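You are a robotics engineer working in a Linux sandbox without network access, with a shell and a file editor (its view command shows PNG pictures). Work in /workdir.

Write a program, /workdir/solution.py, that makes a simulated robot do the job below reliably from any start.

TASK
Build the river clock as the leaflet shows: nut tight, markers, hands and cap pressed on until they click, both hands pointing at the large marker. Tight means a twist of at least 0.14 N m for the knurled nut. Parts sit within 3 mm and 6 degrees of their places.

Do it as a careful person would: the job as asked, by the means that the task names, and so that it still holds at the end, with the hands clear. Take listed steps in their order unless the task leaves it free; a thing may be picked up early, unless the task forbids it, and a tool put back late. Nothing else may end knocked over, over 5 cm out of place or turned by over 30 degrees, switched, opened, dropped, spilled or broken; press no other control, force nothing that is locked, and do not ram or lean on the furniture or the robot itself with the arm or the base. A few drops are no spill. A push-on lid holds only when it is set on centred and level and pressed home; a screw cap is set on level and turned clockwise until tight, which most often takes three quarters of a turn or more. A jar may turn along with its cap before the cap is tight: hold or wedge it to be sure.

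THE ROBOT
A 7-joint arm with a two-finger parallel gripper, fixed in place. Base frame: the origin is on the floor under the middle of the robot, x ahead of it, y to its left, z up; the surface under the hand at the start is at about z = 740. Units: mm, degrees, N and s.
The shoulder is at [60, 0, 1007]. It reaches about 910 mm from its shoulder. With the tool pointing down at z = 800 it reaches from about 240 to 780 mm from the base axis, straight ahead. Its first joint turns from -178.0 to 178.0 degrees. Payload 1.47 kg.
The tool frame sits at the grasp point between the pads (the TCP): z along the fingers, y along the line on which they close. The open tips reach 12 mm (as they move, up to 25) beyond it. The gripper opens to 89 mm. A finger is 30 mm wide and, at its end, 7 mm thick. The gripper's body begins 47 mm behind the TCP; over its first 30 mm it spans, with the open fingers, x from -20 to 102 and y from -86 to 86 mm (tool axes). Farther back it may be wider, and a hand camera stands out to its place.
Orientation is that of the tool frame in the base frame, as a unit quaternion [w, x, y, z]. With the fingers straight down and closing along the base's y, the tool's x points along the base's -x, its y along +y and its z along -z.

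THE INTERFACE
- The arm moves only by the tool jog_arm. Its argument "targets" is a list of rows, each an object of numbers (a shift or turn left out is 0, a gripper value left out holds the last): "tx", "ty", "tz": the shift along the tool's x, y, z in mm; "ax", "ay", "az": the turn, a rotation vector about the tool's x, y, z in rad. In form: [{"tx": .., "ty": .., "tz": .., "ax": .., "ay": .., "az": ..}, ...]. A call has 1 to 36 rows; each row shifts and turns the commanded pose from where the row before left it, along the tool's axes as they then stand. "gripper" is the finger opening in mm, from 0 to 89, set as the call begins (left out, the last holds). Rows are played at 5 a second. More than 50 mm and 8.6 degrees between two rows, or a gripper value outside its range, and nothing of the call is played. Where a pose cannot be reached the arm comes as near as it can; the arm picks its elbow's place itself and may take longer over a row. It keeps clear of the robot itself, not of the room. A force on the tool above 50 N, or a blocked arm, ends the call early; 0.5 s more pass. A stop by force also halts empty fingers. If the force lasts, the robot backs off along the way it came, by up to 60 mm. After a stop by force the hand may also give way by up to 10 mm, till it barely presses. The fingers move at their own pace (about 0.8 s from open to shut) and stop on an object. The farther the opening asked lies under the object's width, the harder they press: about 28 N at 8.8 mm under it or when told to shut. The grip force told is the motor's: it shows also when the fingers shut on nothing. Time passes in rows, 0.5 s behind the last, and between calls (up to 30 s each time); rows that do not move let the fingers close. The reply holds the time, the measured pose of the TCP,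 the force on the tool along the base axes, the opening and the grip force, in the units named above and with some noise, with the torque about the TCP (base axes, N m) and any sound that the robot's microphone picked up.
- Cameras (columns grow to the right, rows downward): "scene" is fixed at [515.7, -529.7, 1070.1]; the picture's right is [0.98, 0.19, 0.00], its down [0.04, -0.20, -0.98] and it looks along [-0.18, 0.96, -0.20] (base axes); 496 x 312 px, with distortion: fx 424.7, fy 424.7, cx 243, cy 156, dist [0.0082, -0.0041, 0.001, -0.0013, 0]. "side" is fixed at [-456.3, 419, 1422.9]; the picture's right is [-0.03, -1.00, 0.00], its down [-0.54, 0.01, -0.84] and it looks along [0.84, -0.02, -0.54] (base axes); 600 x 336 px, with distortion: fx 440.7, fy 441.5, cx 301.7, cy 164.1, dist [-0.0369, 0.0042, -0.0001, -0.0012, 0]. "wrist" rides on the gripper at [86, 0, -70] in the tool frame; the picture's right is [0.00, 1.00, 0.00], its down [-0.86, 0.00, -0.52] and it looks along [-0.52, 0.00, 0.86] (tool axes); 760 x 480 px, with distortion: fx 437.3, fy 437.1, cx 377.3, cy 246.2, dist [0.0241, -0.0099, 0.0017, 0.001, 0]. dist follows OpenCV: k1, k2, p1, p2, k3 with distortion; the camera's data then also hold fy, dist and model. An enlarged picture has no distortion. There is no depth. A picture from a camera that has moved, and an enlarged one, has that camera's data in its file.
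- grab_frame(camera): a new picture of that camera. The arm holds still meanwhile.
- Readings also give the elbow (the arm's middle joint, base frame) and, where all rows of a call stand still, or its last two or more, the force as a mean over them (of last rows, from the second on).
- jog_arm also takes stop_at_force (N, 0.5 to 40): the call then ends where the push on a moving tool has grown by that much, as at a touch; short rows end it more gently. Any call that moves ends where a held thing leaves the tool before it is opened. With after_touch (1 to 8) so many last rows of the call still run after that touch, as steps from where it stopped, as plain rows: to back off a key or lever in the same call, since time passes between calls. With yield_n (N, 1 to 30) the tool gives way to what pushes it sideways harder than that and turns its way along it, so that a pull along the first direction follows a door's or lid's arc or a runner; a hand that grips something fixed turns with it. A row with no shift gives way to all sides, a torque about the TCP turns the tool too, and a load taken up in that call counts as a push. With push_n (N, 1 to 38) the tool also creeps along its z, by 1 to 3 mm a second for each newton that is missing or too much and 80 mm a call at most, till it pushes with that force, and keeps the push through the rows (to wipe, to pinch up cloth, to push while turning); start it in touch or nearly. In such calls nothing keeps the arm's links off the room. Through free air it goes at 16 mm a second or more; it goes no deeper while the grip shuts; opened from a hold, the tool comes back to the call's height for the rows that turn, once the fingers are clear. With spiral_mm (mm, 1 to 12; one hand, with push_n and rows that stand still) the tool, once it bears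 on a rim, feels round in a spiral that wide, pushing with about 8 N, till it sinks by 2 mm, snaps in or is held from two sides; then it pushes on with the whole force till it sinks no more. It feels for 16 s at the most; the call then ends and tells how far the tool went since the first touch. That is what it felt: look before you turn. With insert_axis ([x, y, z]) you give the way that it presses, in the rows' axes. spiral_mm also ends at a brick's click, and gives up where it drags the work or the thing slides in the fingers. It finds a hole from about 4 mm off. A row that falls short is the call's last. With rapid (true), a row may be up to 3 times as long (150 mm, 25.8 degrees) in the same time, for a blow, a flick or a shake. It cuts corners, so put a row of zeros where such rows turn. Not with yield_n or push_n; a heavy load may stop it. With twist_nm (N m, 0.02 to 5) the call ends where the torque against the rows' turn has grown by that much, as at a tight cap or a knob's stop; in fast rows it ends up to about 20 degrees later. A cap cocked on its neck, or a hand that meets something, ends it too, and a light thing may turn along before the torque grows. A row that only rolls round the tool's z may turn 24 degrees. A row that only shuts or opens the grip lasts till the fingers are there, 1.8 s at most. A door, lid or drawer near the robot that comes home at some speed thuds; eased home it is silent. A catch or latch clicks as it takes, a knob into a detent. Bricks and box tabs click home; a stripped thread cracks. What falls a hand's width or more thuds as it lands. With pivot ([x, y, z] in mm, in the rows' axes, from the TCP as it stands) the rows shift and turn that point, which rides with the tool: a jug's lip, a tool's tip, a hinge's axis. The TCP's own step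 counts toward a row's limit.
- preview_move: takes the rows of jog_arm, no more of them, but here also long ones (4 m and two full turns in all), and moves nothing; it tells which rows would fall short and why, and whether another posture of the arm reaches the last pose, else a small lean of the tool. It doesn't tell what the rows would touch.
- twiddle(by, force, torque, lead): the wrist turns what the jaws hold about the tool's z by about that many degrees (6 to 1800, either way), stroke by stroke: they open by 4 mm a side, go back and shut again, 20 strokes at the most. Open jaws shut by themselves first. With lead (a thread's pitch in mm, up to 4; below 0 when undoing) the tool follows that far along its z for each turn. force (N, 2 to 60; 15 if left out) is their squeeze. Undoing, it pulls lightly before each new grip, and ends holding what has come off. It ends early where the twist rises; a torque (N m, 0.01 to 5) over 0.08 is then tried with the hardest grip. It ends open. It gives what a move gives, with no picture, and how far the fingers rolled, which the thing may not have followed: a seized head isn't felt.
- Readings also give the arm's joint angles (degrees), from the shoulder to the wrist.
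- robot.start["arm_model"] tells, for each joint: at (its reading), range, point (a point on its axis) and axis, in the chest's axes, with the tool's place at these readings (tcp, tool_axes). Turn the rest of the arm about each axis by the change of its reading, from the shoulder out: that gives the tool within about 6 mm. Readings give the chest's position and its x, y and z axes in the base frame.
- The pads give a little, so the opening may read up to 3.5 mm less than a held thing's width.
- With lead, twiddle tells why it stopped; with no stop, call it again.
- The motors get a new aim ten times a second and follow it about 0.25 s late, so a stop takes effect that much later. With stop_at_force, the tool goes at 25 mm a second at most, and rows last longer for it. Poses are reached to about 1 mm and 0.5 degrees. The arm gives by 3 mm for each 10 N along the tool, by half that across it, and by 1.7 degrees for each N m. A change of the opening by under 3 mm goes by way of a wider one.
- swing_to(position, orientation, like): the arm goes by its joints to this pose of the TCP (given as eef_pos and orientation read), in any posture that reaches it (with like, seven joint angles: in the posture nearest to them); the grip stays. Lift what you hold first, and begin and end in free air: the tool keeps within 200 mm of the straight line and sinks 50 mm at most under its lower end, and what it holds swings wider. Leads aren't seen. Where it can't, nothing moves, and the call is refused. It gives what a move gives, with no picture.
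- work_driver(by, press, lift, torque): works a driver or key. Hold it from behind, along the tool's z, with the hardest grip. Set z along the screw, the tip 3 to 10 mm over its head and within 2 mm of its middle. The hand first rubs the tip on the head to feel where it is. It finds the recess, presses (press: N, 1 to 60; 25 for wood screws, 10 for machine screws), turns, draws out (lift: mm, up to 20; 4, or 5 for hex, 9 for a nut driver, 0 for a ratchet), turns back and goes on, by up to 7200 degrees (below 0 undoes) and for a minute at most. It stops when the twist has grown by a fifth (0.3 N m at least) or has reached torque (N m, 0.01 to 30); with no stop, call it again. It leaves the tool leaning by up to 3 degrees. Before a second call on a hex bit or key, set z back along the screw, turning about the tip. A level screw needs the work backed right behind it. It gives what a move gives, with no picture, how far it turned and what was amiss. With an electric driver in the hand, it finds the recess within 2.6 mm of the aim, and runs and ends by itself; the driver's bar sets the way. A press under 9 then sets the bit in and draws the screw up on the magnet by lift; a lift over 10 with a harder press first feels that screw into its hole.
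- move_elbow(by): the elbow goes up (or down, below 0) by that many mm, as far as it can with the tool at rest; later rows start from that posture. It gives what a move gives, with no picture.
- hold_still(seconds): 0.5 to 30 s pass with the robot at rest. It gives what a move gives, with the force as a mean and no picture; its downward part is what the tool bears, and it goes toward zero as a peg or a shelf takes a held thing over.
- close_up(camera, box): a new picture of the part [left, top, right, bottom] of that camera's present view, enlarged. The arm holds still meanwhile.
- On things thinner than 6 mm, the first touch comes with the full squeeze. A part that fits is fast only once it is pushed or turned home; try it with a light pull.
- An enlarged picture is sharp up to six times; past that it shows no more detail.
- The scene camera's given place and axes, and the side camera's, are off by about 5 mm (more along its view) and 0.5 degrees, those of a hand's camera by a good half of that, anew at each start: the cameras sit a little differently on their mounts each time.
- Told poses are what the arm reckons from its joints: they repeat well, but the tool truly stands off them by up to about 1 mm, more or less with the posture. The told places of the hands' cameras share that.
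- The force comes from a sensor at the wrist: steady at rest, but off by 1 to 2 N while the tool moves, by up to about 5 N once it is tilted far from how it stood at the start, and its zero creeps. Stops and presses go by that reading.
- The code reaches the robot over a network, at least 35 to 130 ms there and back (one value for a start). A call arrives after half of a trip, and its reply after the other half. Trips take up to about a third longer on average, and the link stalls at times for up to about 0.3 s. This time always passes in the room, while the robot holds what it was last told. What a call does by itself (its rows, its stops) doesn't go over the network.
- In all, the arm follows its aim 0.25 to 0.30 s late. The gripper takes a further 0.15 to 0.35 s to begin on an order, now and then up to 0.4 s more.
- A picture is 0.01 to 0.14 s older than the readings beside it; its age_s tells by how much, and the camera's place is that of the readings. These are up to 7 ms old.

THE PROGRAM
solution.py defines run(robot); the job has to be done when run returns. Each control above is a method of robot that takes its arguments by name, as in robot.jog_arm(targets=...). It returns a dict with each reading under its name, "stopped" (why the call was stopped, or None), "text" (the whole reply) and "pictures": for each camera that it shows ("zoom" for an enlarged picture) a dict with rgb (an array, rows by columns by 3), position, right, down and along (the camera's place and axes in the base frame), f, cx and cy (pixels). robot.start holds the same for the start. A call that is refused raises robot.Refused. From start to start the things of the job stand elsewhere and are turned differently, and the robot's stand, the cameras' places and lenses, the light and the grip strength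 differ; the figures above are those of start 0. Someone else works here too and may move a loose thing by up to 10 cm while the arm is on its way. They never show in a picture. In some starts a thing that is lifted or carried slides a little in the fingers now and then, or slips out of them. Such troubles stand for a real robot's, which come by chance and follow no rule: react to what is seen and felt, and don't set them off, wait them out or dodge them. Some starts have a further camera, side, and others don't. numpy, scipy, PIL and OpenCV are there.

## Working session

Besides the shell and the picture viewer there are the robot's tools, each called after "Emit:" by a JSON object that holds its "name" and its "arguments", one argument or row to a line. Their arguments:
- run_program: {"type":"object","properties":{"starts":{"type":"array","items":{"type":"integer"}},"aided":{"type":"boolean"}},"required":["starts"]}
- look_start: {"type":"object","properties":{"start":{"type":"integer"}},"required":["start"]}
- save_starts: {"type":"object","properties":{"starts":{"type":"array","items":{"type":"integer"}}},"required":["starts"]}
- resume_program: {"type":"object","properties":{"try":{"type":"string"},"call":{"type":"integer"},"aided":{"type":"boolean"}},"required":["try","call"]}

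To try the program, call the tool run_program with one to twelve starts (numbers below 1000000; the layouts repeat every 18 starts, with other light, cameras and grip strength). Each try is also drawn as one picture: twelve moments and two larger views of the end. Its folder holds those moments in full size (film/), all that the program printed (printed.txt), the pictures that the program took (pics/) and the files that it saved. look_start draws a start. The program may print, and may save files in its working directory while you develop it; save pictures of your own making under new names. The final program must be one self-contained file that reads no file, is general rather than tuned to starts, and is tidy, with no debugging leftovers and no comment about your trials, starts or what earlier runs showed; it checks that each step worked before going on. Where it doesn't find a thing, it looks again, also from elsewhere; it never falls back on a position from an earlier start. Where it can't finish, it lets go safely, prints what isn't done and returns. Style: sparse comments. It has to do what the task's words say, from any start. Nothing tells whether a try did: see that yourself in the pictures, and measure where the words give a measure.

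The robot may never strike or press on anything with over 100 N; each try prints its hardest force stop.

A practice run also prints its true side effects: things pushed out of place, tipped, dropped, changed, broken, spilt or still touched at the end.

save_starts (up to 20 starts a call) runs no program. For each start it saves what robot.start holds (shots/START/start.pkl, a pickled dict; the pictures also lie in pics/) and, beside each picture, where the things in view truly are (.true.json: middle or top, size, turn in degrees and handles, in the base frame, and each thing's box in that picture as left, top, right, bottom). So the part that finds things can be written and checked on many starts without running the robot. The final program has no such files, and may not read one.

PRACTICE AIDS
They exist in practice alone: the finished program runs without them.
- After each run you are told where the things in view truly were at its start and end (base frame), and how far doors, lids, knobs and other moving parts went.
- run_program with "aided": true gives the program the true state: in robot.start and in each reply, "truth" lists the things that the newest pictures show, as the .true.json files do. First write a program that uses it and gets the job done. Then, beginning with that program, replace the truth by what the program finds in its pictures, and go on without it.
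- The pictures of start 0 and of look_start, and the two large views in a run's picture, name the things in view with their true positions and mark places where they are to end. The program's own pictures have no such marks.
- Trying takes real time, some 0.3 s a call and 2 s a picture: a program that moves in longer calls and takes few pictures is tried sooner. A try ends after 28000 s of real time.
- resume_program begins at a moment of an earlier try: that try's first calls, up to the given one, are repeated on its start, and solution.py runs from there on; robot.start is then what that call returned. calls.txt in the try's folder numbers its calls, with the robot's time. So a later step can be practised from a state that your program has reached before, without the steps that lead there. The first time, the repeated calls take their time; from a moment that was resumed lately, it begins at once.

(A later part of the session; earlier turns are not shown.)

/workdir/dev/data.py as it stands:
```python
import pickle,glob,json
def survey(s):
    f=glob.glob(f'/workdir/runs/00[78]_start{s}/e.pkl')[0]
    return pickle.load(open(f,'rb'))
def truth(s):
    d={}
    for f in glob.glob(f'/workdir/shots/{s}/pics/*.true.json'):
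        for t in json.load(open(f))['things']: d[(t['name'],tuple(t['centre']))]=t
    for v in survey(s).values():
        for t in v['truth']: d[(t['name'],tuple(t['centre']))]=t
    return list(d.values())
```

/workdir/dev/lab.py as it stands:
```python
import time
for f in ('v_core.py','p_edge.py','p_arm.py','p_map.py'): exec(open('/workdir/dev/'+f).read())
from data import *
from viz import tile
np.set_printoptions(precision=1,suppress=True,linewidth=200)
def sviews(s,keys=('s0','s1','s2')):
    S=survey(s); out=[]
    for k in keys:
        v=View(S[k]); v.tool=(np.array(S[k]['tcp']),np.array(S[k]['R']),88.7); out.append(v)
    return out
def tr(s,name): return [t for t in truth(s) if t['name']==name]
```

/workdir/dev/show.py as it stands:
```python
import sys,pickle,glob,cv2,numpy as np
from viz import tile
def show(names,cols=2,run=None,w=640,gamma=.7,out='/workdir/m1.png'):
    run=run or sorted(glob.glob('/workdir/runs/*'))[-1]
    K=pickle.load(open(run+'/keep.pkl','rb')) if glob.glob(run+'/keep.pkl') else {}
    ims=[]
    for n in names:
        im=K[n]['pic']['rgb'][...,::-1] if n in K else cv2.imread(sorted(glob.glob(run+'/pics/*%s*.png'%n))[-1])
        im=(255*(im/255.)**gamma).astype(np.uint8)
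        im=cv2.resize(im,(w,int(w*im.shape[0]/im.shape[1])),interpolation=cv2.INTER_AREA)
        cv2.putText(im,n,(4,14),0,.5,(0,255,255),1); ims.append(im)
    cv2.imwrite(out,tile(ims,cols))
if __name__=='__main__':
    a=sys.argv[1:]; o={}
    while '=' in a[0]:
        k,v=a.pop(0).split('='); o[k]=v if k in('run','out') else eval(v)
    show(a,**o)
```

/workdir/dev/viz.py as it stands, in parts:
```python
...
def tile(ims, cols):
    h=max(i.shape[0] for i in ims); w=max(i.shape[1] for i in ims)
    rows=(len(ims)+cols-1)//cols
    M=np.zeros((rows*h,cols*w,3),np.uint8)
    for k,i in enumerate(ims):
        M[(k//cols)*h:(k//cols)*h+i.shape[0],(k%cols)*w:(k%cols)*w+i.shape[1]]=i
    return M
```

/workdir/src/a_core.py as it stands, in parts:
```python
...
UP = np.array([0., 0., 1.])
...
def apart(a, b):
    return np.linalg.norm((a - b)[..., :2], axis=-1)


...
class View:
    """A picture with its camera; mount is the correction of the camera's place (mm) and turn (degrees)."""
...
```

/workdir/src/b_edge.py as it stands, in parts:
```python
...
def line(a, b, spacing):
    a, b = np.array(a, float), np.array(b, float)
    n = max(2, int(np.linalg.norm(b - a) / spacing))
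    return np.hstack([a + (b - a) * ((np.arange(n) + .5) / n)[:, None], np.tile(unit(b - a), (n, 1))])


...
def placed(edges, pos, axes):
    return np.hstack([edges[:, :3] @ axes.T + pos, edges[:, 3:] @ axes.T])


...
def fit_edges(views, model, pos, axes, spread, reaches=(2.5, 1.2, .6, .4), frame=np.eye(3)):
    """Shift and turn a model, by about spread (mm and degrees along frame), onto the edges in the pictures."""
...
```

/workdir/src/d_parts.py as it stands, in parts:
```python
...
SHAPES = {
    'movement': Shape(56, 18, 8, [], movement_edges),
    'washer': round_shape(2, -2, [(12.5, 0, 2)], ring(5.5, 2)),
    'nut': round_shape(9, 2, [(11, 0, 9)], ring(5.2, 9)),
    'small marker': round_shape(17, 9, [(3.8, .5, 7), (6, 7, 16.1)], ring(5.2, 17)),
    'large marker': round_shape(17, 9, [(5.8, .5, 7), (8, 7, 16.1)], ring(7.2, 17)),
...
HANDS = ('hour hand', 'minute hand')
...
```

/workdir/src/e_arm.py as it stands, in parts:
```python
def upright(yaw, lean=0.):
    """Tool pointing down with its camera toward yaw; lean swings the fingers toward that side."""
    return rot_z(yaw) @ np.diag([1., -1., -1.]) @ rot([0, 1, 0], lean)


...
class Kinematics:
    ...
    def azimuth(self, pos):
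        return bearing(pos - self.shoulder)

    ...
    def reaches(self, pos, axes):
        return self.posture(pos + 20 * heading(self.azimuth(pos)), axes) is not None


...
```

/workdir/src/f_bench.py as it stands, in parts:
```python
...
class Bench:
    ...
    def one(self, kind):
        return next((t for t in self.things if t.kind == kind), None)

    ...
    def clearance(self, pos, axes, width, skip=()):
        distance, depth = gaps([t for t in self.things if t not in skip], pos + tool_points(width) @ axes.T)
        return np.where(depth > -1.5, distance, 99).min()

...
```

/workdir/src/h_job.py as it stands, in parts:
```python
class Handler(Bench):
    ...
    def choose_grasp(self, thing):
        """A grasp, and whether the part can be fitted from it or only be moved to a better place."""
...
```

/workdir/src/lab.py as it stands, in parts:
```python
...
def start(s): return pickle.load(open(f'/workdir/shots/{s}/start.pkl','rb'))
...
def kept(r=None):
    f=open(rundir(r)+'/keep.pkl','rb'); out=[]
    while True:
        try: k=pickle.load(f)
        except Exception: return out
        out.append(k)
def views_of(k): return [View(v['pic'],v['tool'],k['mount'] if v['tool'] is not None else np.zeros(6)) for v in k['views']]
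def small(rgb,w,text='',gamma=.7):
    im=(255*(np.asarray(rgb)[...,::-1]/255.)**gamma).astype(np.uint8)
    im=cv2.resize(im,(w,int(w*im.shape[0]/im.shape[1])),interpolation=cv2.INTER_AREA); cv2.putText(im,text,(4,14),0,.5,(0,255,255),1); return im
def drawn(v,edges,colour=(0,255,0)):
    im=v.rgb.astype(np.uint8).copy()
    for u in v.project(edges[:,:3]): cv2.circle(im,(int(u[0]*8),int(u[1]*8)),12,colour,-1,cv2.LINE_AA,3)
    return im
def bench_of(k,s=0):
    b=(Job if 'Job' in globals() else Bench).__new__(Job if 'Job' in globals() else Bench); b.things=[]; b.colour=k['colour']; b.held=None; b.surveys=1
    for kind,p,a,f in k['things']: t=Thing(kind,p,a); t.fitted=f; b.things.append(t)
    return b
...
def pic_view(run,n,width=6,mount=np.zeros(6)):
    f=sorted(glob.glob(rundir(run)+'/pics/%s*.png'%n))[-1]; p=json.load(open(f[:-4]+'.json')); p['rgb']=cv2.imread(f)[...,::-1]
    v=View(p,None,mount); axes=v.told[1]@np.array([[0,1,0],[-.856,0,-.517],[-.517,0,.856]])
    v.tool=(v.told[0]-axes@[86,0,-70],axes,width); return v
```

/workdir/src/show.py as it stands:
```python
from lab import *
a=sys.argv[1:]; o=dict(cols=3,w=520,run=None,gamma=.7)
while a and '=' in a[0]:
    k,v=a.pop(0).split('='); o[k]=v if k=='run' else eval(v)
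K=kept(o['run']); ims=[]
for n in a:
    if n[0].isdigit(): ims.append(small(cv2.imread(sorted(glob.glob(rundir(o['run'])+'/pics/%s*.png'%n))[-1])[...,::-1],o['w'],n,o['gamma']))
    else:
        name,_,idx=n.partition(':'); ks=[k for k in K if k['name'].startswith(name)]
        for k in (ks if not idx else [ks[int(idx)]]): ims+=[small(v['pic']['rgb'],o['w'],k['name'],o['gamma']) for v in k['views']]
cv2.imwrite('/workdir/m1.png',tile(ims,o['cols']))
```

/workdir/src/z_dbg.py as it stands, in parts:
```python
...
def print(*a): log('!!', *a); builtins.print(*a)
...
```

```bash
cd /workdir; for s in 108 124; do echo "== $s"; grep -B14 -A5 '!! movement' runs/029_start$s/log.txt | cut -c1-230; done
```

```text
== 108
* locate True movement 204.7,421.2,738.6 87.7 axis 0.0,0.0,1.0 TRUE-est -0.7,-0.2,1.4 yaw 88.0 tilt 0
 #42 77 go<take 205.0,421.4,783.7 y87.7,0.2 d 0.3,0.2,-0.2 F -0.1,-0.1,0.1 T 0.01,-0.01,0.00 w 69.3 0
 #43 79 take<fetch 204.7,420.9,769.0 y87.7,0.2 d 0.0,-0.3,0.1 F 0.1,-0.2,-0.2 T 0.03,0.01,0.01 w 69.3 0
 #44 81 grip<take 204.8,421.0,769.3 y87.7,0.2 d 0.1,-0.2,0.4 F 0.0,-0.2,-0.1 T 0.03,-0.01,0.01 w 56.1 28
 #45 82 take<fetch 204.8,421.1,791.4 y87.7,-0.2 d 0.1,-0.1,0.5 F 0.3,0.1,-0.6 T 0.00,0.04,0.00 w 56.1 28
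* hold movement 0.1,-0.0,30.7 fit -1.2,0.1,0.0 turn 0.0,0.3,-0.0 0.59 TRUE-est 0.2,0.9,1.3 yaw 88.0 tilt 1
 #47 85 go<lower 379.3,491.0,792.5 y45.3,-0.1 d 0.2,-0.2,0.4 F -1.6,-0.7,1.6 T -0.01,-0.01,-0.02 w 56.1 28
* hold movement 0.1,-0.0,30.7 fit 1.8,0.3,-0.1 turn -0.0,0.3,-0.0 0.39 TRUE-est 0.7,1.0,-3.8 yaw 45.0 tilt 1
 #49 86 lower<seat_movement 379.2,491.0,790.4 y44.8,-0.1 d 0.1,-0.2,-0.7 F -0.5,0.9,-0.6 T -0.01,0.05,0.03 w 56.1 27
 #50 88 lower<seat_movement 379.1,491.3,786.6 y44.8,-0.1 d -0.0,0.1,7.5 F -0.8,-0.2,0.5 T 0.04,-0.02,0.03 w 56.1 28 stopped in row 3: TOUCH
 #51 105 lower<seat_movement 378.0,490.8,786.2 y43.3,0.6 d -1.1,-0.5,-0.4 F -0.5,-2.4,7.3 T 0.10,-0.06,0.32 w 56.1 28 the tool went since the first touch: [-1.1, -0.2, -0.3]
 #52 122 lower<seat_movement 378.3,491.2,785.8 y43.1,0.2 d 0.3,0.4,-0.4 F 0.9,0.1,7.3 T 0.02,-0.13,0.06 w 56.3 28 the tool went since the first touch: [0.3, 0.5, -0.4]
 #53 129 lower<seat_movement 378.1,490.0,786.0 y44.4,0.6 d -0.2,-1.2,0.2 F -0.2,-2.0,7.4 T 0.02,-0.02,-0.01 w 56.3 28 the tool went since the first touch: [-0.1, -1.5, 0.5] stopped in row 4: it sank and bears again, or is held fro
* lowered 3.9 
!! movement: the movement does not go into the nest
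 #54 130 recover 377.8,489.2,825.9 y44.4,0.6 d -0.3,-0.8,-0.1 F 0.4,-0.5,-0.5 T 0.07,0.04,0.00 w 56.3 28
 #55 133 go<lower 266.6,359.4,784.5 y60.1,-0.1 d -0.2,-0.2,-0.2 F 0.2,-0.1,-0.3 T 0.01,0.01,0.00 w 56.3 28
* hold movement 0.1,-0.0,30.7 fit 1.5,0.6,-0.7 turn -0.0,0.5,0.0 0.41 TRUE-est 0.3,0.6,-2.8 yaw 61.0 tilt 0
 #57 134 lower<set_aside 266.6,359.4,783.5 y60.1,-0.1 d -0.2,-0.2,-0.2 F 0.4,-0.1,-0.3 T 0.01,0.05,0.00 w 56.3 28
 #58 135 lower<set_aside 266.9,359.8,774.1 y60.1,0.1 d 0.1,0.2,6.4 F 0.2,-0.4,0.8 T 0.02,-0.03,-0.01 w 56.3 28 stopped in row 4: TOUCH
== 124
    stud 529.4,340.2,740.0 yaw 0.0  
    stud 529.4,260.2,757.0 yaw 0.0  
 #19 46 go<close_ups 453.2,485.0,847.3 y-23.7,-0.1 d 0.5,0.3,0.1 F 0.1,-0.1,-0.0 T -0.04,-0.04,0.01 w 88.8 0
 #21 49 go<close_ups 451.2,494.6,847.7 y46.4,-0.0 d 0.0,-0.1,0.5 F 0.0,-0.0,0.0 T 0.01,0.00,0.00 w 88.8 0
* jig 446.55,490.85,750.98 -44.78
 #23 52 go<close_ups 637.0,117.6,867.2 y106.3,0.2 d -0.9,-0.4,0.1 F -0.1,-0.1,0.2 T -0.05,-0.06,0.00 w 68.7 0
 #25 55 go<close_ups 655.3,111.4,867.4 y36.3,-0.1 d -0.5,-0.2,0.3 F 0.1,0.1,0.2 T -0.04,0.02,0.00 w 68.7 0
* locate True movement 643.9,103.3,738.8 36.9 axis 0.0,0.0,1.0 TRUE-est 1.1,-0.3,1.2 yaw 37.0 tilt 0
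 #27 57 go<take 644.1,103.8,783.6 y36.8,0.2 d 0.2,0.5,-0.5 F -0.2,0.3,0.2 T -0.05,-0.02,0.01 w 68.7 0
 #28 59 take<fetch 643.6,103.4,769.9 y36.8,0.2 d -0.3,0.1,0.8 F -0.2,0.0,0.3 T 0.00,-0.02,0.00 w 68.7 0
 #29 60 grip<take 643.6,103.5,769.9 y36.8,0.2 d -0.3,0.2,0.8 F -0.0,0.1,0.3 T -0.02,-0.01,0.00 w 56.1 28
 #30 61 take<fetch 643.8,103.6,791.9 y36.8,0.2 d -0.1,0.3,0.8 F -0.2,0.2,-0.4 T -0.04,-0.02,0.00 w 56.1 27
* hold movement 0.0,0.0,31.1 fit -2.1,0.0,0.7 turn -0.0,-1.7,-0.0 0.50 TRUE-est 1.0,-0.7,1.2 yaw 37.0 tilt 0
 #32 64 go<lower 498.6,386.0,812.7 y43.1,-0.2 d 52.1,-104.8,20.6 F -2.2,1.6,0.1 T -0.18,-0.26,0.01 w 15.9 3 stopped in row 12: the held thing left the tool; the commanded pose is now the measured one
!! movement: the arm was stopped on its way
 #33 66 recover 501.2,382.0,852.8 y42.9,-0.3 d 2.6,-4.0,0.1 F -0.2,0.1,-0.7 T -0.03,-0.02,0.00 w 9.6 28
 #34 71 go<survey 682.7,101.3,1137.8 y45.0,31.1 d -0.4,-2.7,1.8 F 0.3,0.6,1.1 T -0.10,0.08,-0.03 w 88.8 0
 #36 73 go<survey 505.9,279.6,1136.1 y44.9,31.2 d 0.2,-0.5,0.1 F -0.1,0.8,1.1 T -0.09,0.08,-0.02 w 88.8 0
 #38 76 go<survey 321.7,463.3,1135.2 y45.3,30.8 d 0.6,0.1,-0.8 F 0.0,0.7,1.1 T -0.11,0.11,-0.02 w 88.8 0
parts 10.0s
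```

```bash
cd /workdir; for s in 148 121; do echo "== $s"; grep -B4 -A2 'left the tool' runs/028_start$s/log.txt | cut -c1-200; grep -A60 'left the tool' runs/028_start$s/log.txt | grep locate | head -3; done; grep -B12 'lowered 5.0' runs/028_start148/log.txt | cut -c1-170 | head -14
```

```text
== 148
 #254 375 take<fetch 665.6,1.6,774.8 y0.0,0.1 d 0.5,-0.1,-0.4 F 0.1,0.1,0.3 T -0.03,0.02,-0.01 w 25.2 0
 #255 377 grip<take 665.6,1.6,774.8 y0.0,0.1 d 0.5,-0.1,-0.4 F 0.1,0.0,0.2 T -0.03,0.01,-0.01 w 12.5 27
 #256 378 take<fetch 665.1,1.7,797.8 y0.0,0.1 d 0.0,0.0,0.6 F -0.3,0.2,0.1 T -0.04,-0.04,-0.01 w 12.5 28
* hold small marker -0.6,0.0,34.2 fit -0.7,-0.0,0.9 turn 0.0,-2.1,0.0 0.75 TRUE-est -0.6,-0.8,-0.6 yaw 164.0 tilt 0
 #258 380 go<lower 584.6,233.3,816.0 y24.6,0.2 d 70.1,-198.6,-6.1 F -0.7,4.0,1.8 T -0.39,-0.06,-0.02 w 0.0 21 stopped in row 8: the held thing left the tool; the commanded pose is now the measured one
!! marker at 9: the arm was stopped on its way
 #259 381 recover 585.9,226.2,854.6 y23.9,-0.0 d 1.3,-7.1,-1.4 F 0.1,0.2,0.2 T -0.03,0.02,-0.02 w 0.0 21
* locate False stud 370.6,502.7,740.0 0.0 axis 0.0,0.0,1.0 
* locate False stud 444.6,588.7,740.0 0.0 axis 0.0,0.0,1.0 
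* locate False stud 506.6,534.7,740.0 0.0 axis 0.0,0.0,1.0 
== 121
 #202 314 take<fetch 515.0,282.6,775.8 y31.8,-0.0 d -0.4,-0.2,0.4 F 0.0,0.6,-0.3 T -0.09,0.00,0.00 w 24.3 0
 #203 316 grip<take 515.0,282.6,775.8 y31.8,-0.0 d -0.4,-0.2,0.4 F -0.1,0.5,-0.2 T -0.10,0.01,0.01 w 12.4 28
 #204 316 take<fetch 515.3,282.5,797.9 y31.8,-0.0 d -0.1,-0.3,0.5 F 0.0,0.4,-0.5 T -0.06,-0.01,-0.01 w 12.4 28
* hold small marker 0.5,0.0,35.0 fit -0.3,0.4,-0.6 turn -0.0,-2.3,-0.0 0.78 TRUE-est -0.7,0.3,-0.9 yaw 141.0 tilt 0
 #206 319 go<lower 491.0,375.6,825.7 y45.0,-0.1 d -0.1,0.7,2.6 F -0.4,-0.1,-0.5 T 0.01,-0.07,0.00 w 0.0 23 stopped in row 7: the held thing left the tool; the commanded pose is now the measured one
!! marker at 3: the arm was stopped on its way
 #207 320 recover 491.1,375.4,865.4 y45.0,-0.3 d 0.1,-0.2,-0.3 F 0.1,0.2,-0.4 T -0.04,0.02,0.00 w 0.0 23
* locate True cap 284.8,592.1,746.3 88.7 axis 0.0,1.0,0.0 TRUE-est 326.2,-257.1,-6.3 yaw 150.0 tilt 0
* locate True cap 210.2,624.0,740.0 0.0 axis 0.0,0.0,1.0 TRUE-est 400.8,-289.0,0.0 yaw 150.0 tilt 0
* locate True small marker 518.8,277.7,756.1 0.0 axis 0.0,-0.0,-1.0 TRUE-est -0.8,0.3,-16.1 yaw -106.0 tilt 180
 #23 49 go<close_ups 709.5,306.3,866.8 y-24.9,11.9 d 0.0,0.3,-1.2 F 0.2,-0.3,0.1 T 0.03,0.01,0.00 w 68.9 0
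 #25 52 go<close_ups 723.1,307.6,868.5 y44.9,12.0 d -0.5,-0.1,0.5 F 0.2,-0.2,-0.3 T 0.04,0.00,0.01 w 68.9 0
* locate True movement 741.4,317.8,738.3 40.1 axis 0.0,0.0,1.0 TRUE-est 0.6,-0.8,1.7 yaw -50.0 tilt 0
 #27 54 go<take 738.3,315.3,783.2 y40.2,12.0 d 0.3,0.4,0.1 F 0.1,-0.3,-0.2 T 0.05,0.01,0.00 w 68.9 0
 #28 56 take<fetch 737.3,314.6,768.1 y40.2,12.0 d -0.7,-0.3,-0.0 F 0.2,-0.6,-0.2 T 0.08,0.03,0.02 w 68.9 0
 #29 57 grip<take 737.3,314.6,768.3 y40.2,12.0 d -0.7,-0.3,0.2 F 0.2,-0.4,-0.0 T 0.06,0.04,0.01 w 55.9 28
 #30 58 take<fetch 737.3,314.7,789.9 y40.2,12.0 d -0.7,-0.2,-0.2 F 0.1,-0.4,-0.8 T 0.07,0.02,0.01 w 55.9 28
* hold movement -1.1,0.0,30.5 fit -1.2,-0.1,0.3 turn -0.0,-0.4,0.0 0.60 TRUE-est -0.3,-1.1,2.1 yaw -50.0 tilt 0
 #32 61 go<lower 416.1,273.8,784.8 y37.9,12.0 d -0.9,-0.3,0.8 F 0.1,-0.4,-0.7 T 0.06,0.04,0.02 w 55.9 28
* hold movement -1.1,0.0,30.5 fit 0.3,0.1,1.0 turn 0.0,1.1,-0.0 0.39 TRUE-est 0.8,-1.0,-4.8 yaw -52.0 tilt 1
 #34 62 lower<set_aside 417.1,274.5,782.6 y37.4,12.0 d 0.1,0.4,-0.4 F 0.3,-0.4,-0.5 T 0.05,0.04,0.01 w 55.9 28
 #35 64 lower<set_aside 416.2,274.0,775.0 y37.4,12.1 d -0.8,-0.1,8.0 F -0.2,-0.4,0.3 T 0.10,-0.01,0.01 w 55.9 28 stopped in row 4: TOUCH
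* lowered 5.0 
```

```bash
cd /workdir/src; cat > t19.py <<'E'
from lab import *
import os
N={'face': 'clock face', 'movement': 'clock movement', 'nut': 'knurled nut', 'cap': 'center cap', 'small marker': 'small hour marker', 'large marker': 'large hour marker'}
def slide(view,kind,pos,axes,tool):
    fits=[fit_edges([view],SHAPES[kind].edges,pos-d*UP,axes,[.15,.4,1.2,0,0,3*(kind in HANDS)],(1.3,.7,.4),tool) for d in (-2.5,0,2.5,5,7.5)]
    return fits
for r in ['028_start110','028_start140','028_start21','028_start148','028_start121','029_start108','024_start30']:
    out=[]
    for k in kept(r):
        if not k['name'].startswith('hold'): continue
        kind=k['name'][5:]; v=views_of(k)[0]; tp,ta,_=v.tool
        pos=tp+ta@k['held'][0]; axes=ta@k['held'][1]
        T=[t for t in k['truth'] if t['name']==N.get(kind,kind)]
        if not T: continue
        t=min(T,key=lambda t:np.linalg.norm(np.array(t['centre'])-pos)); true=pos[2]-t['foot_top_z'][0]
        fits=slide(v,kind,pos,axes,ta); f=max(fits,key=lambda f:f.share)
        others=[g.share for g in fits if abs(g.pos[2]-f.pos[2])>1.5]
        out.append('%s %.1f/%.1f(%.2f,%.2f)'%(kind[:3],pos[2]-f.pos[2],true,f.share,max(others+[0])))
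    print(r,*out)
E
python3 t19.py
```

```text
028_start110 mov 0.6/-1.3(0.49,0.39) mov 0.2/-1.0(0.52,0.37) was 0.4/-0.8(0.90,0.45) was 0.4/-0.2(0.90,0.78) nut 2.8/-0.2(0.83,0.55) nut 3.1/-0.5(0.79,0.58) sma 1.0/0.9(0.77,0.63) sma 1.1/1.1(0.72,0.57) sma 1.2/0.4(0.74,0.54) sma 1.1/1.4(0.73,0.65)
028_start140 mov 0.7/-1.3(0.51,0.39) mov 0.9/-0.8(0.43,0.33) was 0.9/-0.3(0.91,0.44) was 1.4/-0.7(0.90,0.45) nut 3.7/-0.0(0.75,0.51) nut 2.1/0.2(0.82,0.48) sma 1.3/0.7(0.79,0.47) sma 1.0/0.6(0.73,0.56) sma 0.6/-0.1(0.74,0.54) sma 1.0/-0.1(0.66,0.55) sma 0.6/0.7(0.68,0.54) sma 0.8/0.1(0.67,0.62) lar 1.2/1.2(0.74,0.41) lar 1.0/1.2(0.74,0.51) hou 1.9/-0.6(0.70,0.61) hou 0.9/-0.4(0.74,0.42) hou 0.1/-0.1(0.76,0.59) hou 1.5/0.2(0.84,0.54) min -1.3/0.5(0.68,0.60) min 1.0/0.7(0.74,0.66) cap 0.4/1.1(0.80,0.61) cap 0.5/1.0(0.80,0.72)
028_start21 mov 0.5/-1.4(0.49,0.35) mov -0.4/-2.3(0.45,0.32) was 1.7/0.3(0.92,0.24) was 1.4/-0.1(0.94,0.31) nut 2.7/-0.0(0.78,0.47) nut 2.0/0.3(0.85,0.59) sma 1.2/0.4(0.74,0.53) sma 3.4/1.0(0.70,0.64) sma 1.0/-0.0(0.79,0.49) sma 8.9/0.8(0.70,0.68) sma 2.0/0.3(0.67,0.51) sma 1.7/0.8(0.68,0.65) lar 0.2/0.2(0.78,0.49) lar 0.3/0.7(0.76,0.60) hou 0.8/0.6(0.87,0.51) hou 1.7/0.9(0.90,0.73) min 0.8/1.0(0.88,0.60) min 1.2/0.2(0.82,0.65) cap -0.2/-0.3(0.81,0.63) cap -0.3/0.2(0.81,0.66)
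028_start148 mov 0.3/-2.1(0.59,0.44) mov 6.8/4.8(0.77,0.43) mov 1.5/-0.3(0.53,0.32) mov 0.9/-1.0(0.50,0.32) was 1.9/0.3(0.90,0.58) was 1.4/0.2(0.92,0.77) nut 3.2/-0.5(0.75,0.46) nut 2.5/-0.3(0.78,0.60) sma 0.9/0.8(0.76,0.41) sma 0.8/0.5(0.66,0.56) sma 1.5/0.9(0.71,0.58) sma 1.0/1.2(0.68,0.63) sma 2.0/0.6(0.68,0.51)
028_start121 mov 0.6/-1.4(0.64,0.51) mov 0.4/-1.4(0.62,0.47) mov 0.7/-1.9(0.52,0.40) mov 0.6/-1.1(0.44,0.37) was 0.8/-0.9(0.95,0.53) was 1.1/-0.6(0.98,0.45) nut 3.6/0.5(0.82,0.57) nut 3.3/0.4(0.77,0.72) sma 0.7/0.9(0.66,0.58)
029_start108 sma 0.4/0.4(0.74,0.69) sma 0.8/0.3(0.86,0.69) mov 0.1/-1.3(0.56,0.39) mov 5.2/3.8(0.60,0.39) mov 4.7/2.8(0.51,0.41) mov 0.4/-1.5(0.54,0.39) mov 0.3/-1.7(0.51,0.39)
024_start30 mov 0.1/-1.0(0.47,0.35) mov 0.6/-1.6(0.49,0.34) was 1.1/-0.5(0.93,0.49) was 1.1/-0.1(0.93,0.34) nut 2.6/-0.8(0.81,0.54) nut 2.4/-0.6(0.75,0.65) sma 1.0/0.2(0.78,0.69) sma 0.6/0.2(0.70,0.60) sma 1.4/0.9(0.67,0.46) sma 0.8/0.4(0.69,0.62) sma -0.2/-0.5(0.85,0.62) sma 0.2/0.3(0.72,0.58) lar 0.8/0.7(0.75,0.47) lar 0.8/0.1(0.77,0.56) hou 0.3/-0.3(0.89,0.66) hou 0.2/-0.9(0.89,0.51) min 0.5/0.4(0.81,0.70) min -0.0/0.3(0.76,0.57) cap 0.0/0.5(0.89,0.67) cap -0.3/0.8(0.88,0.64)
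```

```bash
cd /workdir; grep -A7 'locate True washer' runs/028_start116/log.txt | head -9 | cut -c1-190; sed -n '13,30p' runs/028_start116/log.txt | cut -c1-100; cd src; python3 show.py cols=2 w=620 run=028_start116 'locate washer:0'
```

```text
* locate True washer 509.4,69.6,765.8 0.0 axis 0.0,0.0,1.0 TRUE-est 0.6,0.4,0.2 yaw -135.0 tilt 0
 #79 127 go<take 509.3,69.5,797.9 y32.5,0.2 d -0.1,-0.1,-0.5 F 0.1,0.0,-0.3 T 0.00,0.00,-0.01 w 49.6 2
 #80 128 take<fetch 509.5,69.4,790.0 y32.5,0.2 d 0.1,-0.2,0.6 F -0.1,0.0,-0.3 T 0.00,-0.01,-0.01 w 38.0 0
 #81 130 grip<take 510.0,69.3,791.0 y32.5,-0.0 d 0.6,-0.3,1.6 F -0.4,-0.4,2.1 T -0.02,0.10,0.00 w 0.0 22
 #82 131 grip<take 509.4,69.6,789.2 y32.5,-0.0 d 0.0,0.0,-0.2 F -0.1,-0.4,1.8 T 0.04,-0.03,0.00 w 38.0 0
!! washer: the fingers missed the washer
 #83 133 recover 509.4,69.6,830.3 y32.5,-0.0 d 0.0,0.0,1.1 F -0.2,-0.2,0.1 T 0.03,-0.02,0.00 w 38.0 0
 #84 135 go<survey 578.0,-3.3,1136.9 y44.9,30.9 d 0.0,-0.7,0.5 F 1.1,-0.3,0.5 T 0.06,0.11,0.06 w 88.4 0
--
    face 120.7,537.1,764.0 yaw -53.5  
    jig 341.8,381.2,752.0 yaw -45.4  
    leaflet 447.9,512.3,740.0 yaw -45.4  
    block 449.9,126.3,740.0 yaw 134.5  
    movement 529.4,313.2,740.0 yaw 12.1  
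    washer 508.9,68.3,766.0 yaw 0.0  
    nut 426.9,263.3,740.0 yaw 0.0  
    hour hand 698.5,314.3,740.0 yaw 100.8  
    minute hand 632.5,272.3,740.0 yaw 75.4  
    stud 276.9,279.3,740.0 yaw 0.0  
    stud 538.9,225.3,740.0 yaw 0.0  
    stud 424.9,153.3,757.0 yaw 0.0  
    stud 316.9,177.3,740.0 yaw 0.0  
    stud 384.9,147.3,740.0 yaw 0.0  
 #19 44 go<close_ups 351.1,377.6,846.8 y-25.4,0.1 d 0.5,0.5,-0.3 F 0.2,-0.2,-0.2 T 0.04,-0.05,-0.01 
 #21 46 go<close_ups 349.0,388.4,846.9 y44.7,0.0 d 0.3,0.3,-0.2 F -0.0,-0.2,-0.0 T 0.02,0.01,0.00 w 
* jig 342.98,384.50,751.62 -45.13
 #23 49 go<close_ups 531.8,330.9,867.3 y82.3,0.0 d 0.1,0.4,0.3 F 0.2,-0.3,-0.1 T 0.04,-0.03,0.00 w 6
```

View /workdir/m1.png

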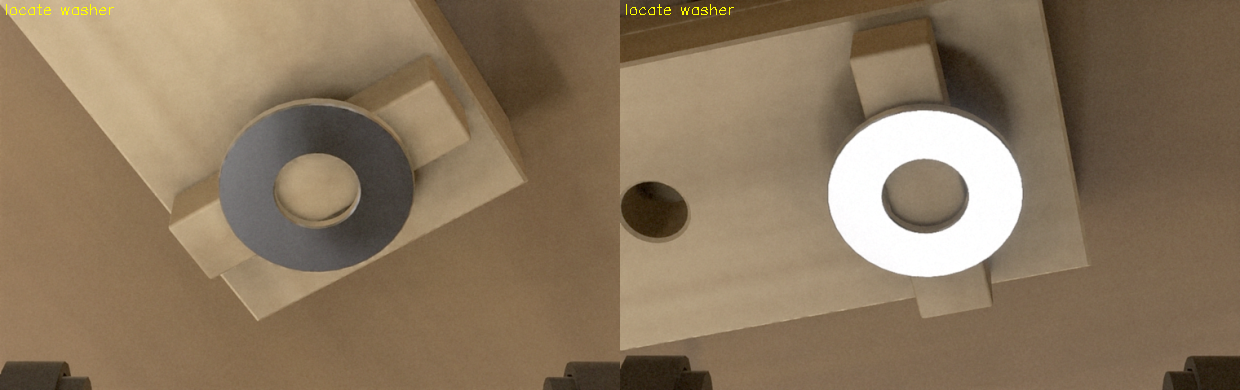

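```bash
cd /workdir; grep -n "locate\|!!\|hour hand\|^parts" runs/028_start115/log.txt | cut -c1-150 | head -40; cd src; cat > q.py <<'E'
from lab import *
K=kept('028_start115'); k=K[0]
print([(t['name'],t['centre'],t['yaw']) for t in k['truth'] if 'hand' in t['name'] or 'cap' in t['name'] or 'leaf' in t['name']])
b=bench_of(k)
class A: pass
b.arm=A(); b.arm.kin=Kinematics(start(115)); b.arm.aim=(np.zeros(3),upright(40))
h=b.one('hour hand'); print(h.pos,h.yaw,b.arm.kin.shoulder,apart(h.pos,b.arm.kin.shoulder))
az=b.arm.kin.azimuth(h.pos)
for lean in (0,12,22,32,42):
    axes=upright(az,lean); p=h.pos+3*UP-axes@[-7,0,25]
    print(lean,b.arm.kin.reaches(p,axes),b.arm.kin.reaches(p+55*UP,axes),b.clearance(p,axes,29,[h]))
print(b.choose_grasp(h))
for s in range(18):
    T=old_truth(s); T=T if isinstance(T,list) else list(T.values())
    print(s,sorted([(int(np.hypot(t['centre'][0]-60,t['centre'][1])),t['name'][:5]) for t in T if t['name'] not in('leaflet',)])[-2:],end='; ')
E
python3 q.py
```

```text
13:parts 7.2s
22:    hour hand 774.2,319.2,740.0 yaw 89.2  
33:* locate True movement 707.9,226.8,739.6 20.9 axis 0.0,0.0,1.0 TRUE-est -0.9,0.2,0.4 yaw -159.0 tilt 0
80:* locate True washer 533.1,-4.5,765.3 0.0 axis 0.0,0.0,1.0 TRUE-est -0.1,0.5,0.7 yaw -150.0 tilt 0
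98:* locate True nut 608.0,252.8,739.8 0.0 axis 0.0,0.0,1.0 TRUE-est -0.0,0.2,0.2 yaw 7.0 tilt 0
190:* locate True large marker 618.3,169.2,741.0 0.0 axis 0.0,0.0,1.0 TRUE-est -0.3,0.8,-1.0 yaw -28.0 tilt 0
193:* locate True cap 634.2,132.7,741.1 0.0 axis 0.0,0.0,1.0 TRUE-est -0.2,0.3,-1.1 yaw -32.0 tilt 0
196:* locate True small marker 619.8,89.4,740.6 0.0 axis 0.0,0.0,1.0 TRUE-est 0.2,0.6,-0.6 yaw -125.0 tilt 0
216:* locate True small marker 547.7,133.5,740.5 0.0 axis 0.0,0.0,1.0 TRUE-est 0.3,0.5,-0.5 yaw 63.0 tilt 0
236:* locate True small marker 698.5,133.3,740.9 0.0 axis 0.0,0.0,1.0 TRUE-est -0.5,0.7,-0.9 yaw 123.0 tilt 0
256:* locate True large marker 618.2,169.3,741.0 0.0 axis 0.0,0.0,1.0 TRUE-est -0.2,0.7,-1.0 yaw -28.0 tilt 0
280:parts 5.8s
294:    hour hand 239.8,410.3,740.0 yaw 52.9  
300:* locate False hour hand 239.8,410.3,740.0 52.9 axis 0.0,0.0,1.0 TRUE-est 534.2,-90.3,0.0 yaw 0.0 tilt 0
304:parts 6.6s
318:    hour hand 772.5,342.3,740.0 yaw -94.7  
325:parts 6.4s
339:    hour hand 687.8,65.7,740.0 yaw -112.1  
345:* locate False hour hand 687.8,65.7,740.0 -112.1 axis 0.0,0.0,1.0 TRUE-est 86.2,254.3,0.0 yaw 0.0 tilt 0
349:parts 6.4s
363:    hour hand 236.5,408.3,740.0 yaw 48.8  
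370:parts 7.9s
384:    hour hand 305.2,349.0,740.0 yaw 57.0  
390:* locate False hour hand 305.2,349.0,740.0 57.0 axis 0.0,0.0,1.0 TRUE-est 468.8,-29.0,0.0 yaw 0.0 tilt 0
394:parts 8.0s
408:    hour hand 270.5,309.0,740.0 yaw -128.6  
414:* locate False hour hand 270.5,309.0,740.0 -128.6 axis 0.0,0.0,1.0 TRUE-est 503.5,11.0,0.0 yaw 0.0 tilt 0
418:parts 6.1s
432:    hour hand 253.8,426.3,740.0 yaw -144.3  
438:* locate False hour hand 253.8,426.3,740.0 -144.3 axis 0.0,0.0,1.0 TRUE-est 520.2,-106.3,0.0 yaw 0.0 tilt 0
442:parts 9.7s
456:    hour hand 770.5,339.7,740.0 yaw -85.6  
463:parts 7.4s
477:    hour hand 267.2,305.7,740.0 yaw -128.6  
483:* locate False hour hand 267.2,305.7,740.0 -128.6 axis 0.0,0.0,1.0 TRUE-est 506.8,14.3,0.0 yaw 0.0 tilt 0
487:parts 8.8s
501:    hour hand 236.5,406.3,740.0 yaw 52.1  
507:* locate False hour hand 236.5,406.3,740.0 52.1 axis 0.0,0.0,1.0 TRUE-est 537.5,-86.3,0.0 yaw 0.0 tilt 0
511:parts 5.9s
525:    hour hand 237.2,399.7,740.0 yaw 52.1  
[('hour hand', [774.0, 335.0, 744.0], 0.0), ('minute hand', [686.0, 59.0, 744.0], -23.0), ('center cap', [634.0, 133.0, 745.0], -32.0), ('leaflet', [617.0, 544.0, 873.0], -46.0)]
[774.2 319.2 740. ] 89.24919501076283 [  59.8    0.  1007.1] 782.4468751231901
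0 False False -7.708062184590972
12 False False -13.552738052473472
22 True True -17.397425565730998
32 True True -17.54091253152366
42 True True -21.202522183360628
(None, False)
0 [(655, 'clock'), (704, 'hour ')]; 1 [(564, 'clock'), (691, 'minut')]; 2 [(713, 'small'), (755, 'minut')]; 3 [(679, 'clock'), (693, 'minut')]; 4 [(752, 'clock'), (800, 'minut')]; 5 [(589, 'hour '), (667, 'minut')]; 6 [(563, 'hour '), (580, 'minut')]; 7 [(685, 'clock'), (788, 'hour ')]; 8 [(650, 'minut'), (718, 'hour ')]; 9 [(632, 'minut'), (633, 'clock')]; 10 [(709, 'cente'), (793, 'minut')]; 11 [(621, 'hour '), (739, 'minut')]; 12 [(646, 'hour '), (705, 'minut')]; 13 [(644, 'cente'), (731, 'clock')]; 14 [(615, 'minut'), (683, 'hour ')]; 15 [(620, 'minut'), (661, 'hour ')]; 16 [(719, 'clock'), (801, 'minut')]; 17 [(575, 'hour '), (610, 'minut')]; 
```

```bash
cd /workdir; sed -n '14,30p' runs/028_start115/log.txt | cut -c1-80; cd src; python3 show.py cols=2 w=760 run=028_start115 'survey:0'
```

```text
    face 258.6,357.7,764.0 yaw -25.2  
    jig 484.1,312.1,752.0 yaw -45.4  
    leaflet 546.2,477.2,740.0 yaw -46.4  
    block 492.2,65.2,740.0 yaw 118.8  
    movement 705.0,225.7,740.0 yaw 20.8  
    washer 533.2,-5.8,766.0 yaw 0.0  
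    nut 607.2,252.2,740.0 yaw 0.0  
    minute hand 675.5,36.6,740.0 yaw 66.8  
    hour hand 774.2,319.2,740.0 yaw 89.2  
    stud 547.2,132.2,740.0 yaw 0.0  
    stud 615.2,168.2,740.0 yaw 0.0  
    stud 633.2,132.2,740.0 yaw 0.0  
    stud 697.2,134.2,740.0 yaw 0.0  
    stud 617.2,88.2,740.0 yaw 0.0  
 #21 45 go<close_ups 492.2,308.7,847.5 y-25.7,0.2 d -0.3,0.5,0.5 F 0.3,-0.1,-0.1
 #23 48 go<close_ups 491.2,318.9,847.4 y44.7,0.0 d 0.6,0.2,0.4 F -0.3,0.1,-0.1 T
* jig 484.69,314.19,751.54 -45.03
```

View /workdir/m1.png

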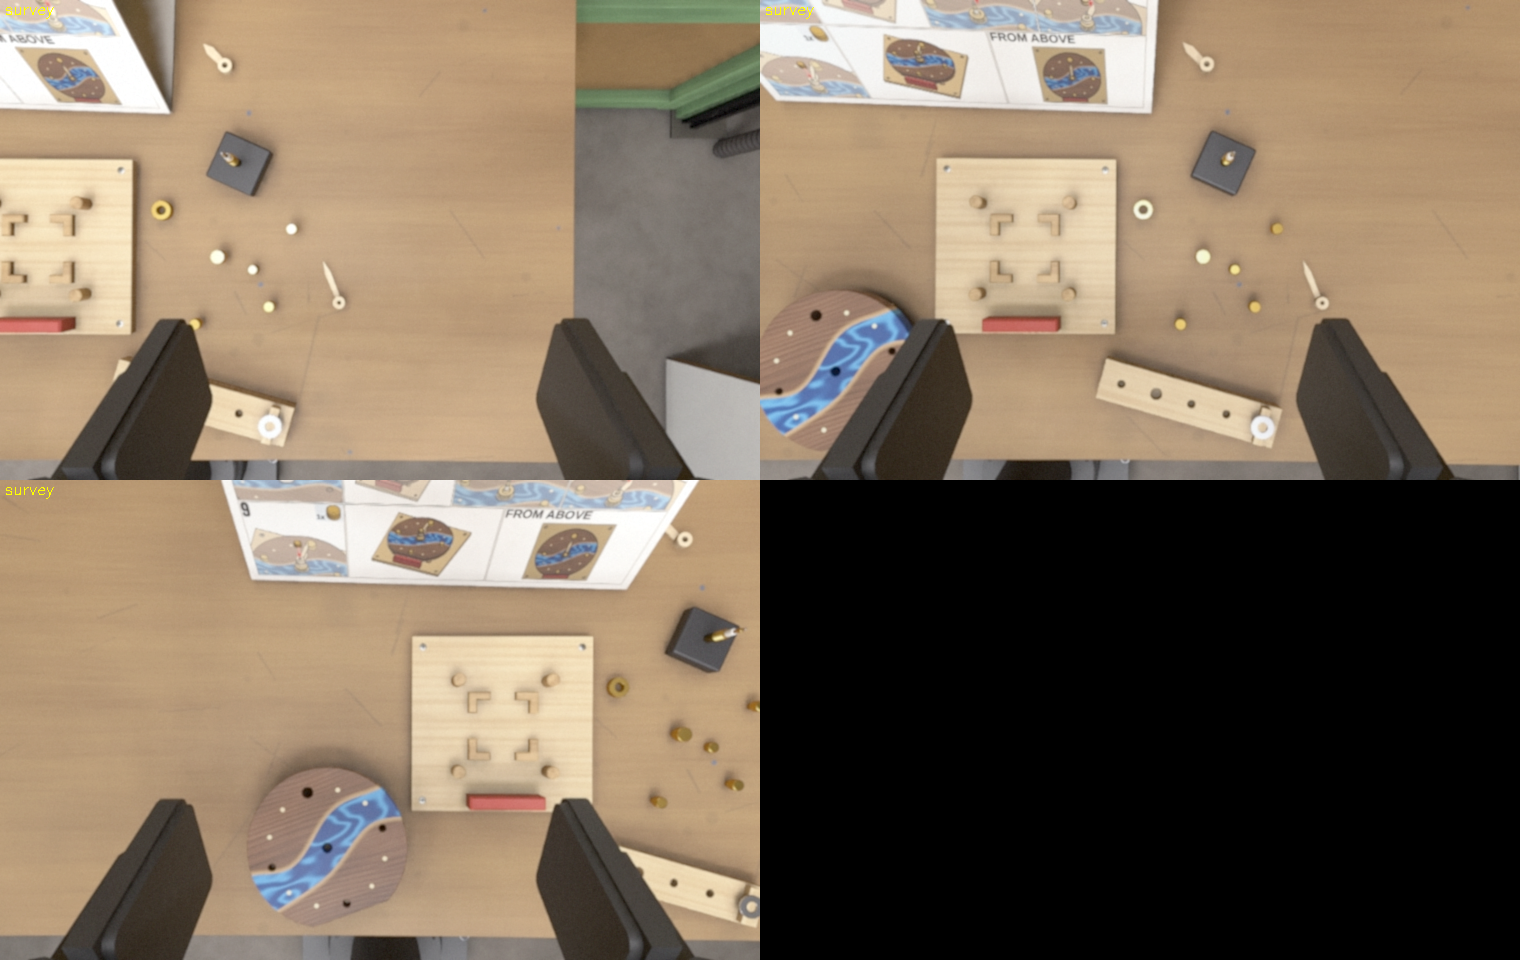

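```bash
cd /workdir/src; cat > q.py <<'E'
from lab import *
K=kept('028_start115'); k=K[0]; b=bench_of(k); L=b.one('leaflet')
print([t for t in k['truth'] if 'leaf' in t['name']])
ims=[]
def side(slope):
    return placed(np.vstack([line((x,0,0),(x,297*math.sin(math.radians(slope)),297*math.cos(math.radians(slope))),8) for x in (-210,210)]+[line((-210,0,0),(210,0,0),8),line((210,0,0),(210,193,0),8)]),L.pos,L.axes)
V=views_of(k)
ims.append(small(drawn(V[0],side(28))[:200,:320],640))
ims.append(small(drawn(V[2],side(28))[:240,380:],640)[:400])
S=start(115)
v=View(S['pictures']['scene'],None,np.zeros(6)); ims.append(small(drawn(v,side(28)),640)[:400])
v=pic_view('028_start115','001'); ims.append(small(drawn(v,side(28)),640)[:400])
cv2.imwrite('../m1.png',tile(ims,2))
E
ls ../runs/028_start115/pics | head -4; python3 q.py
```

```text
000_scene.json
000_scene.png
000_side.json
000_side.png
[{'name': 'leaflet', 'centre': [617.0, 544.0, 873.0], 'size': [420.0, 193.0, 265.0], 'yaw': -46.0, 'tilt': 0, 'foot_top_z': [740.0, 1005.0]}]
```

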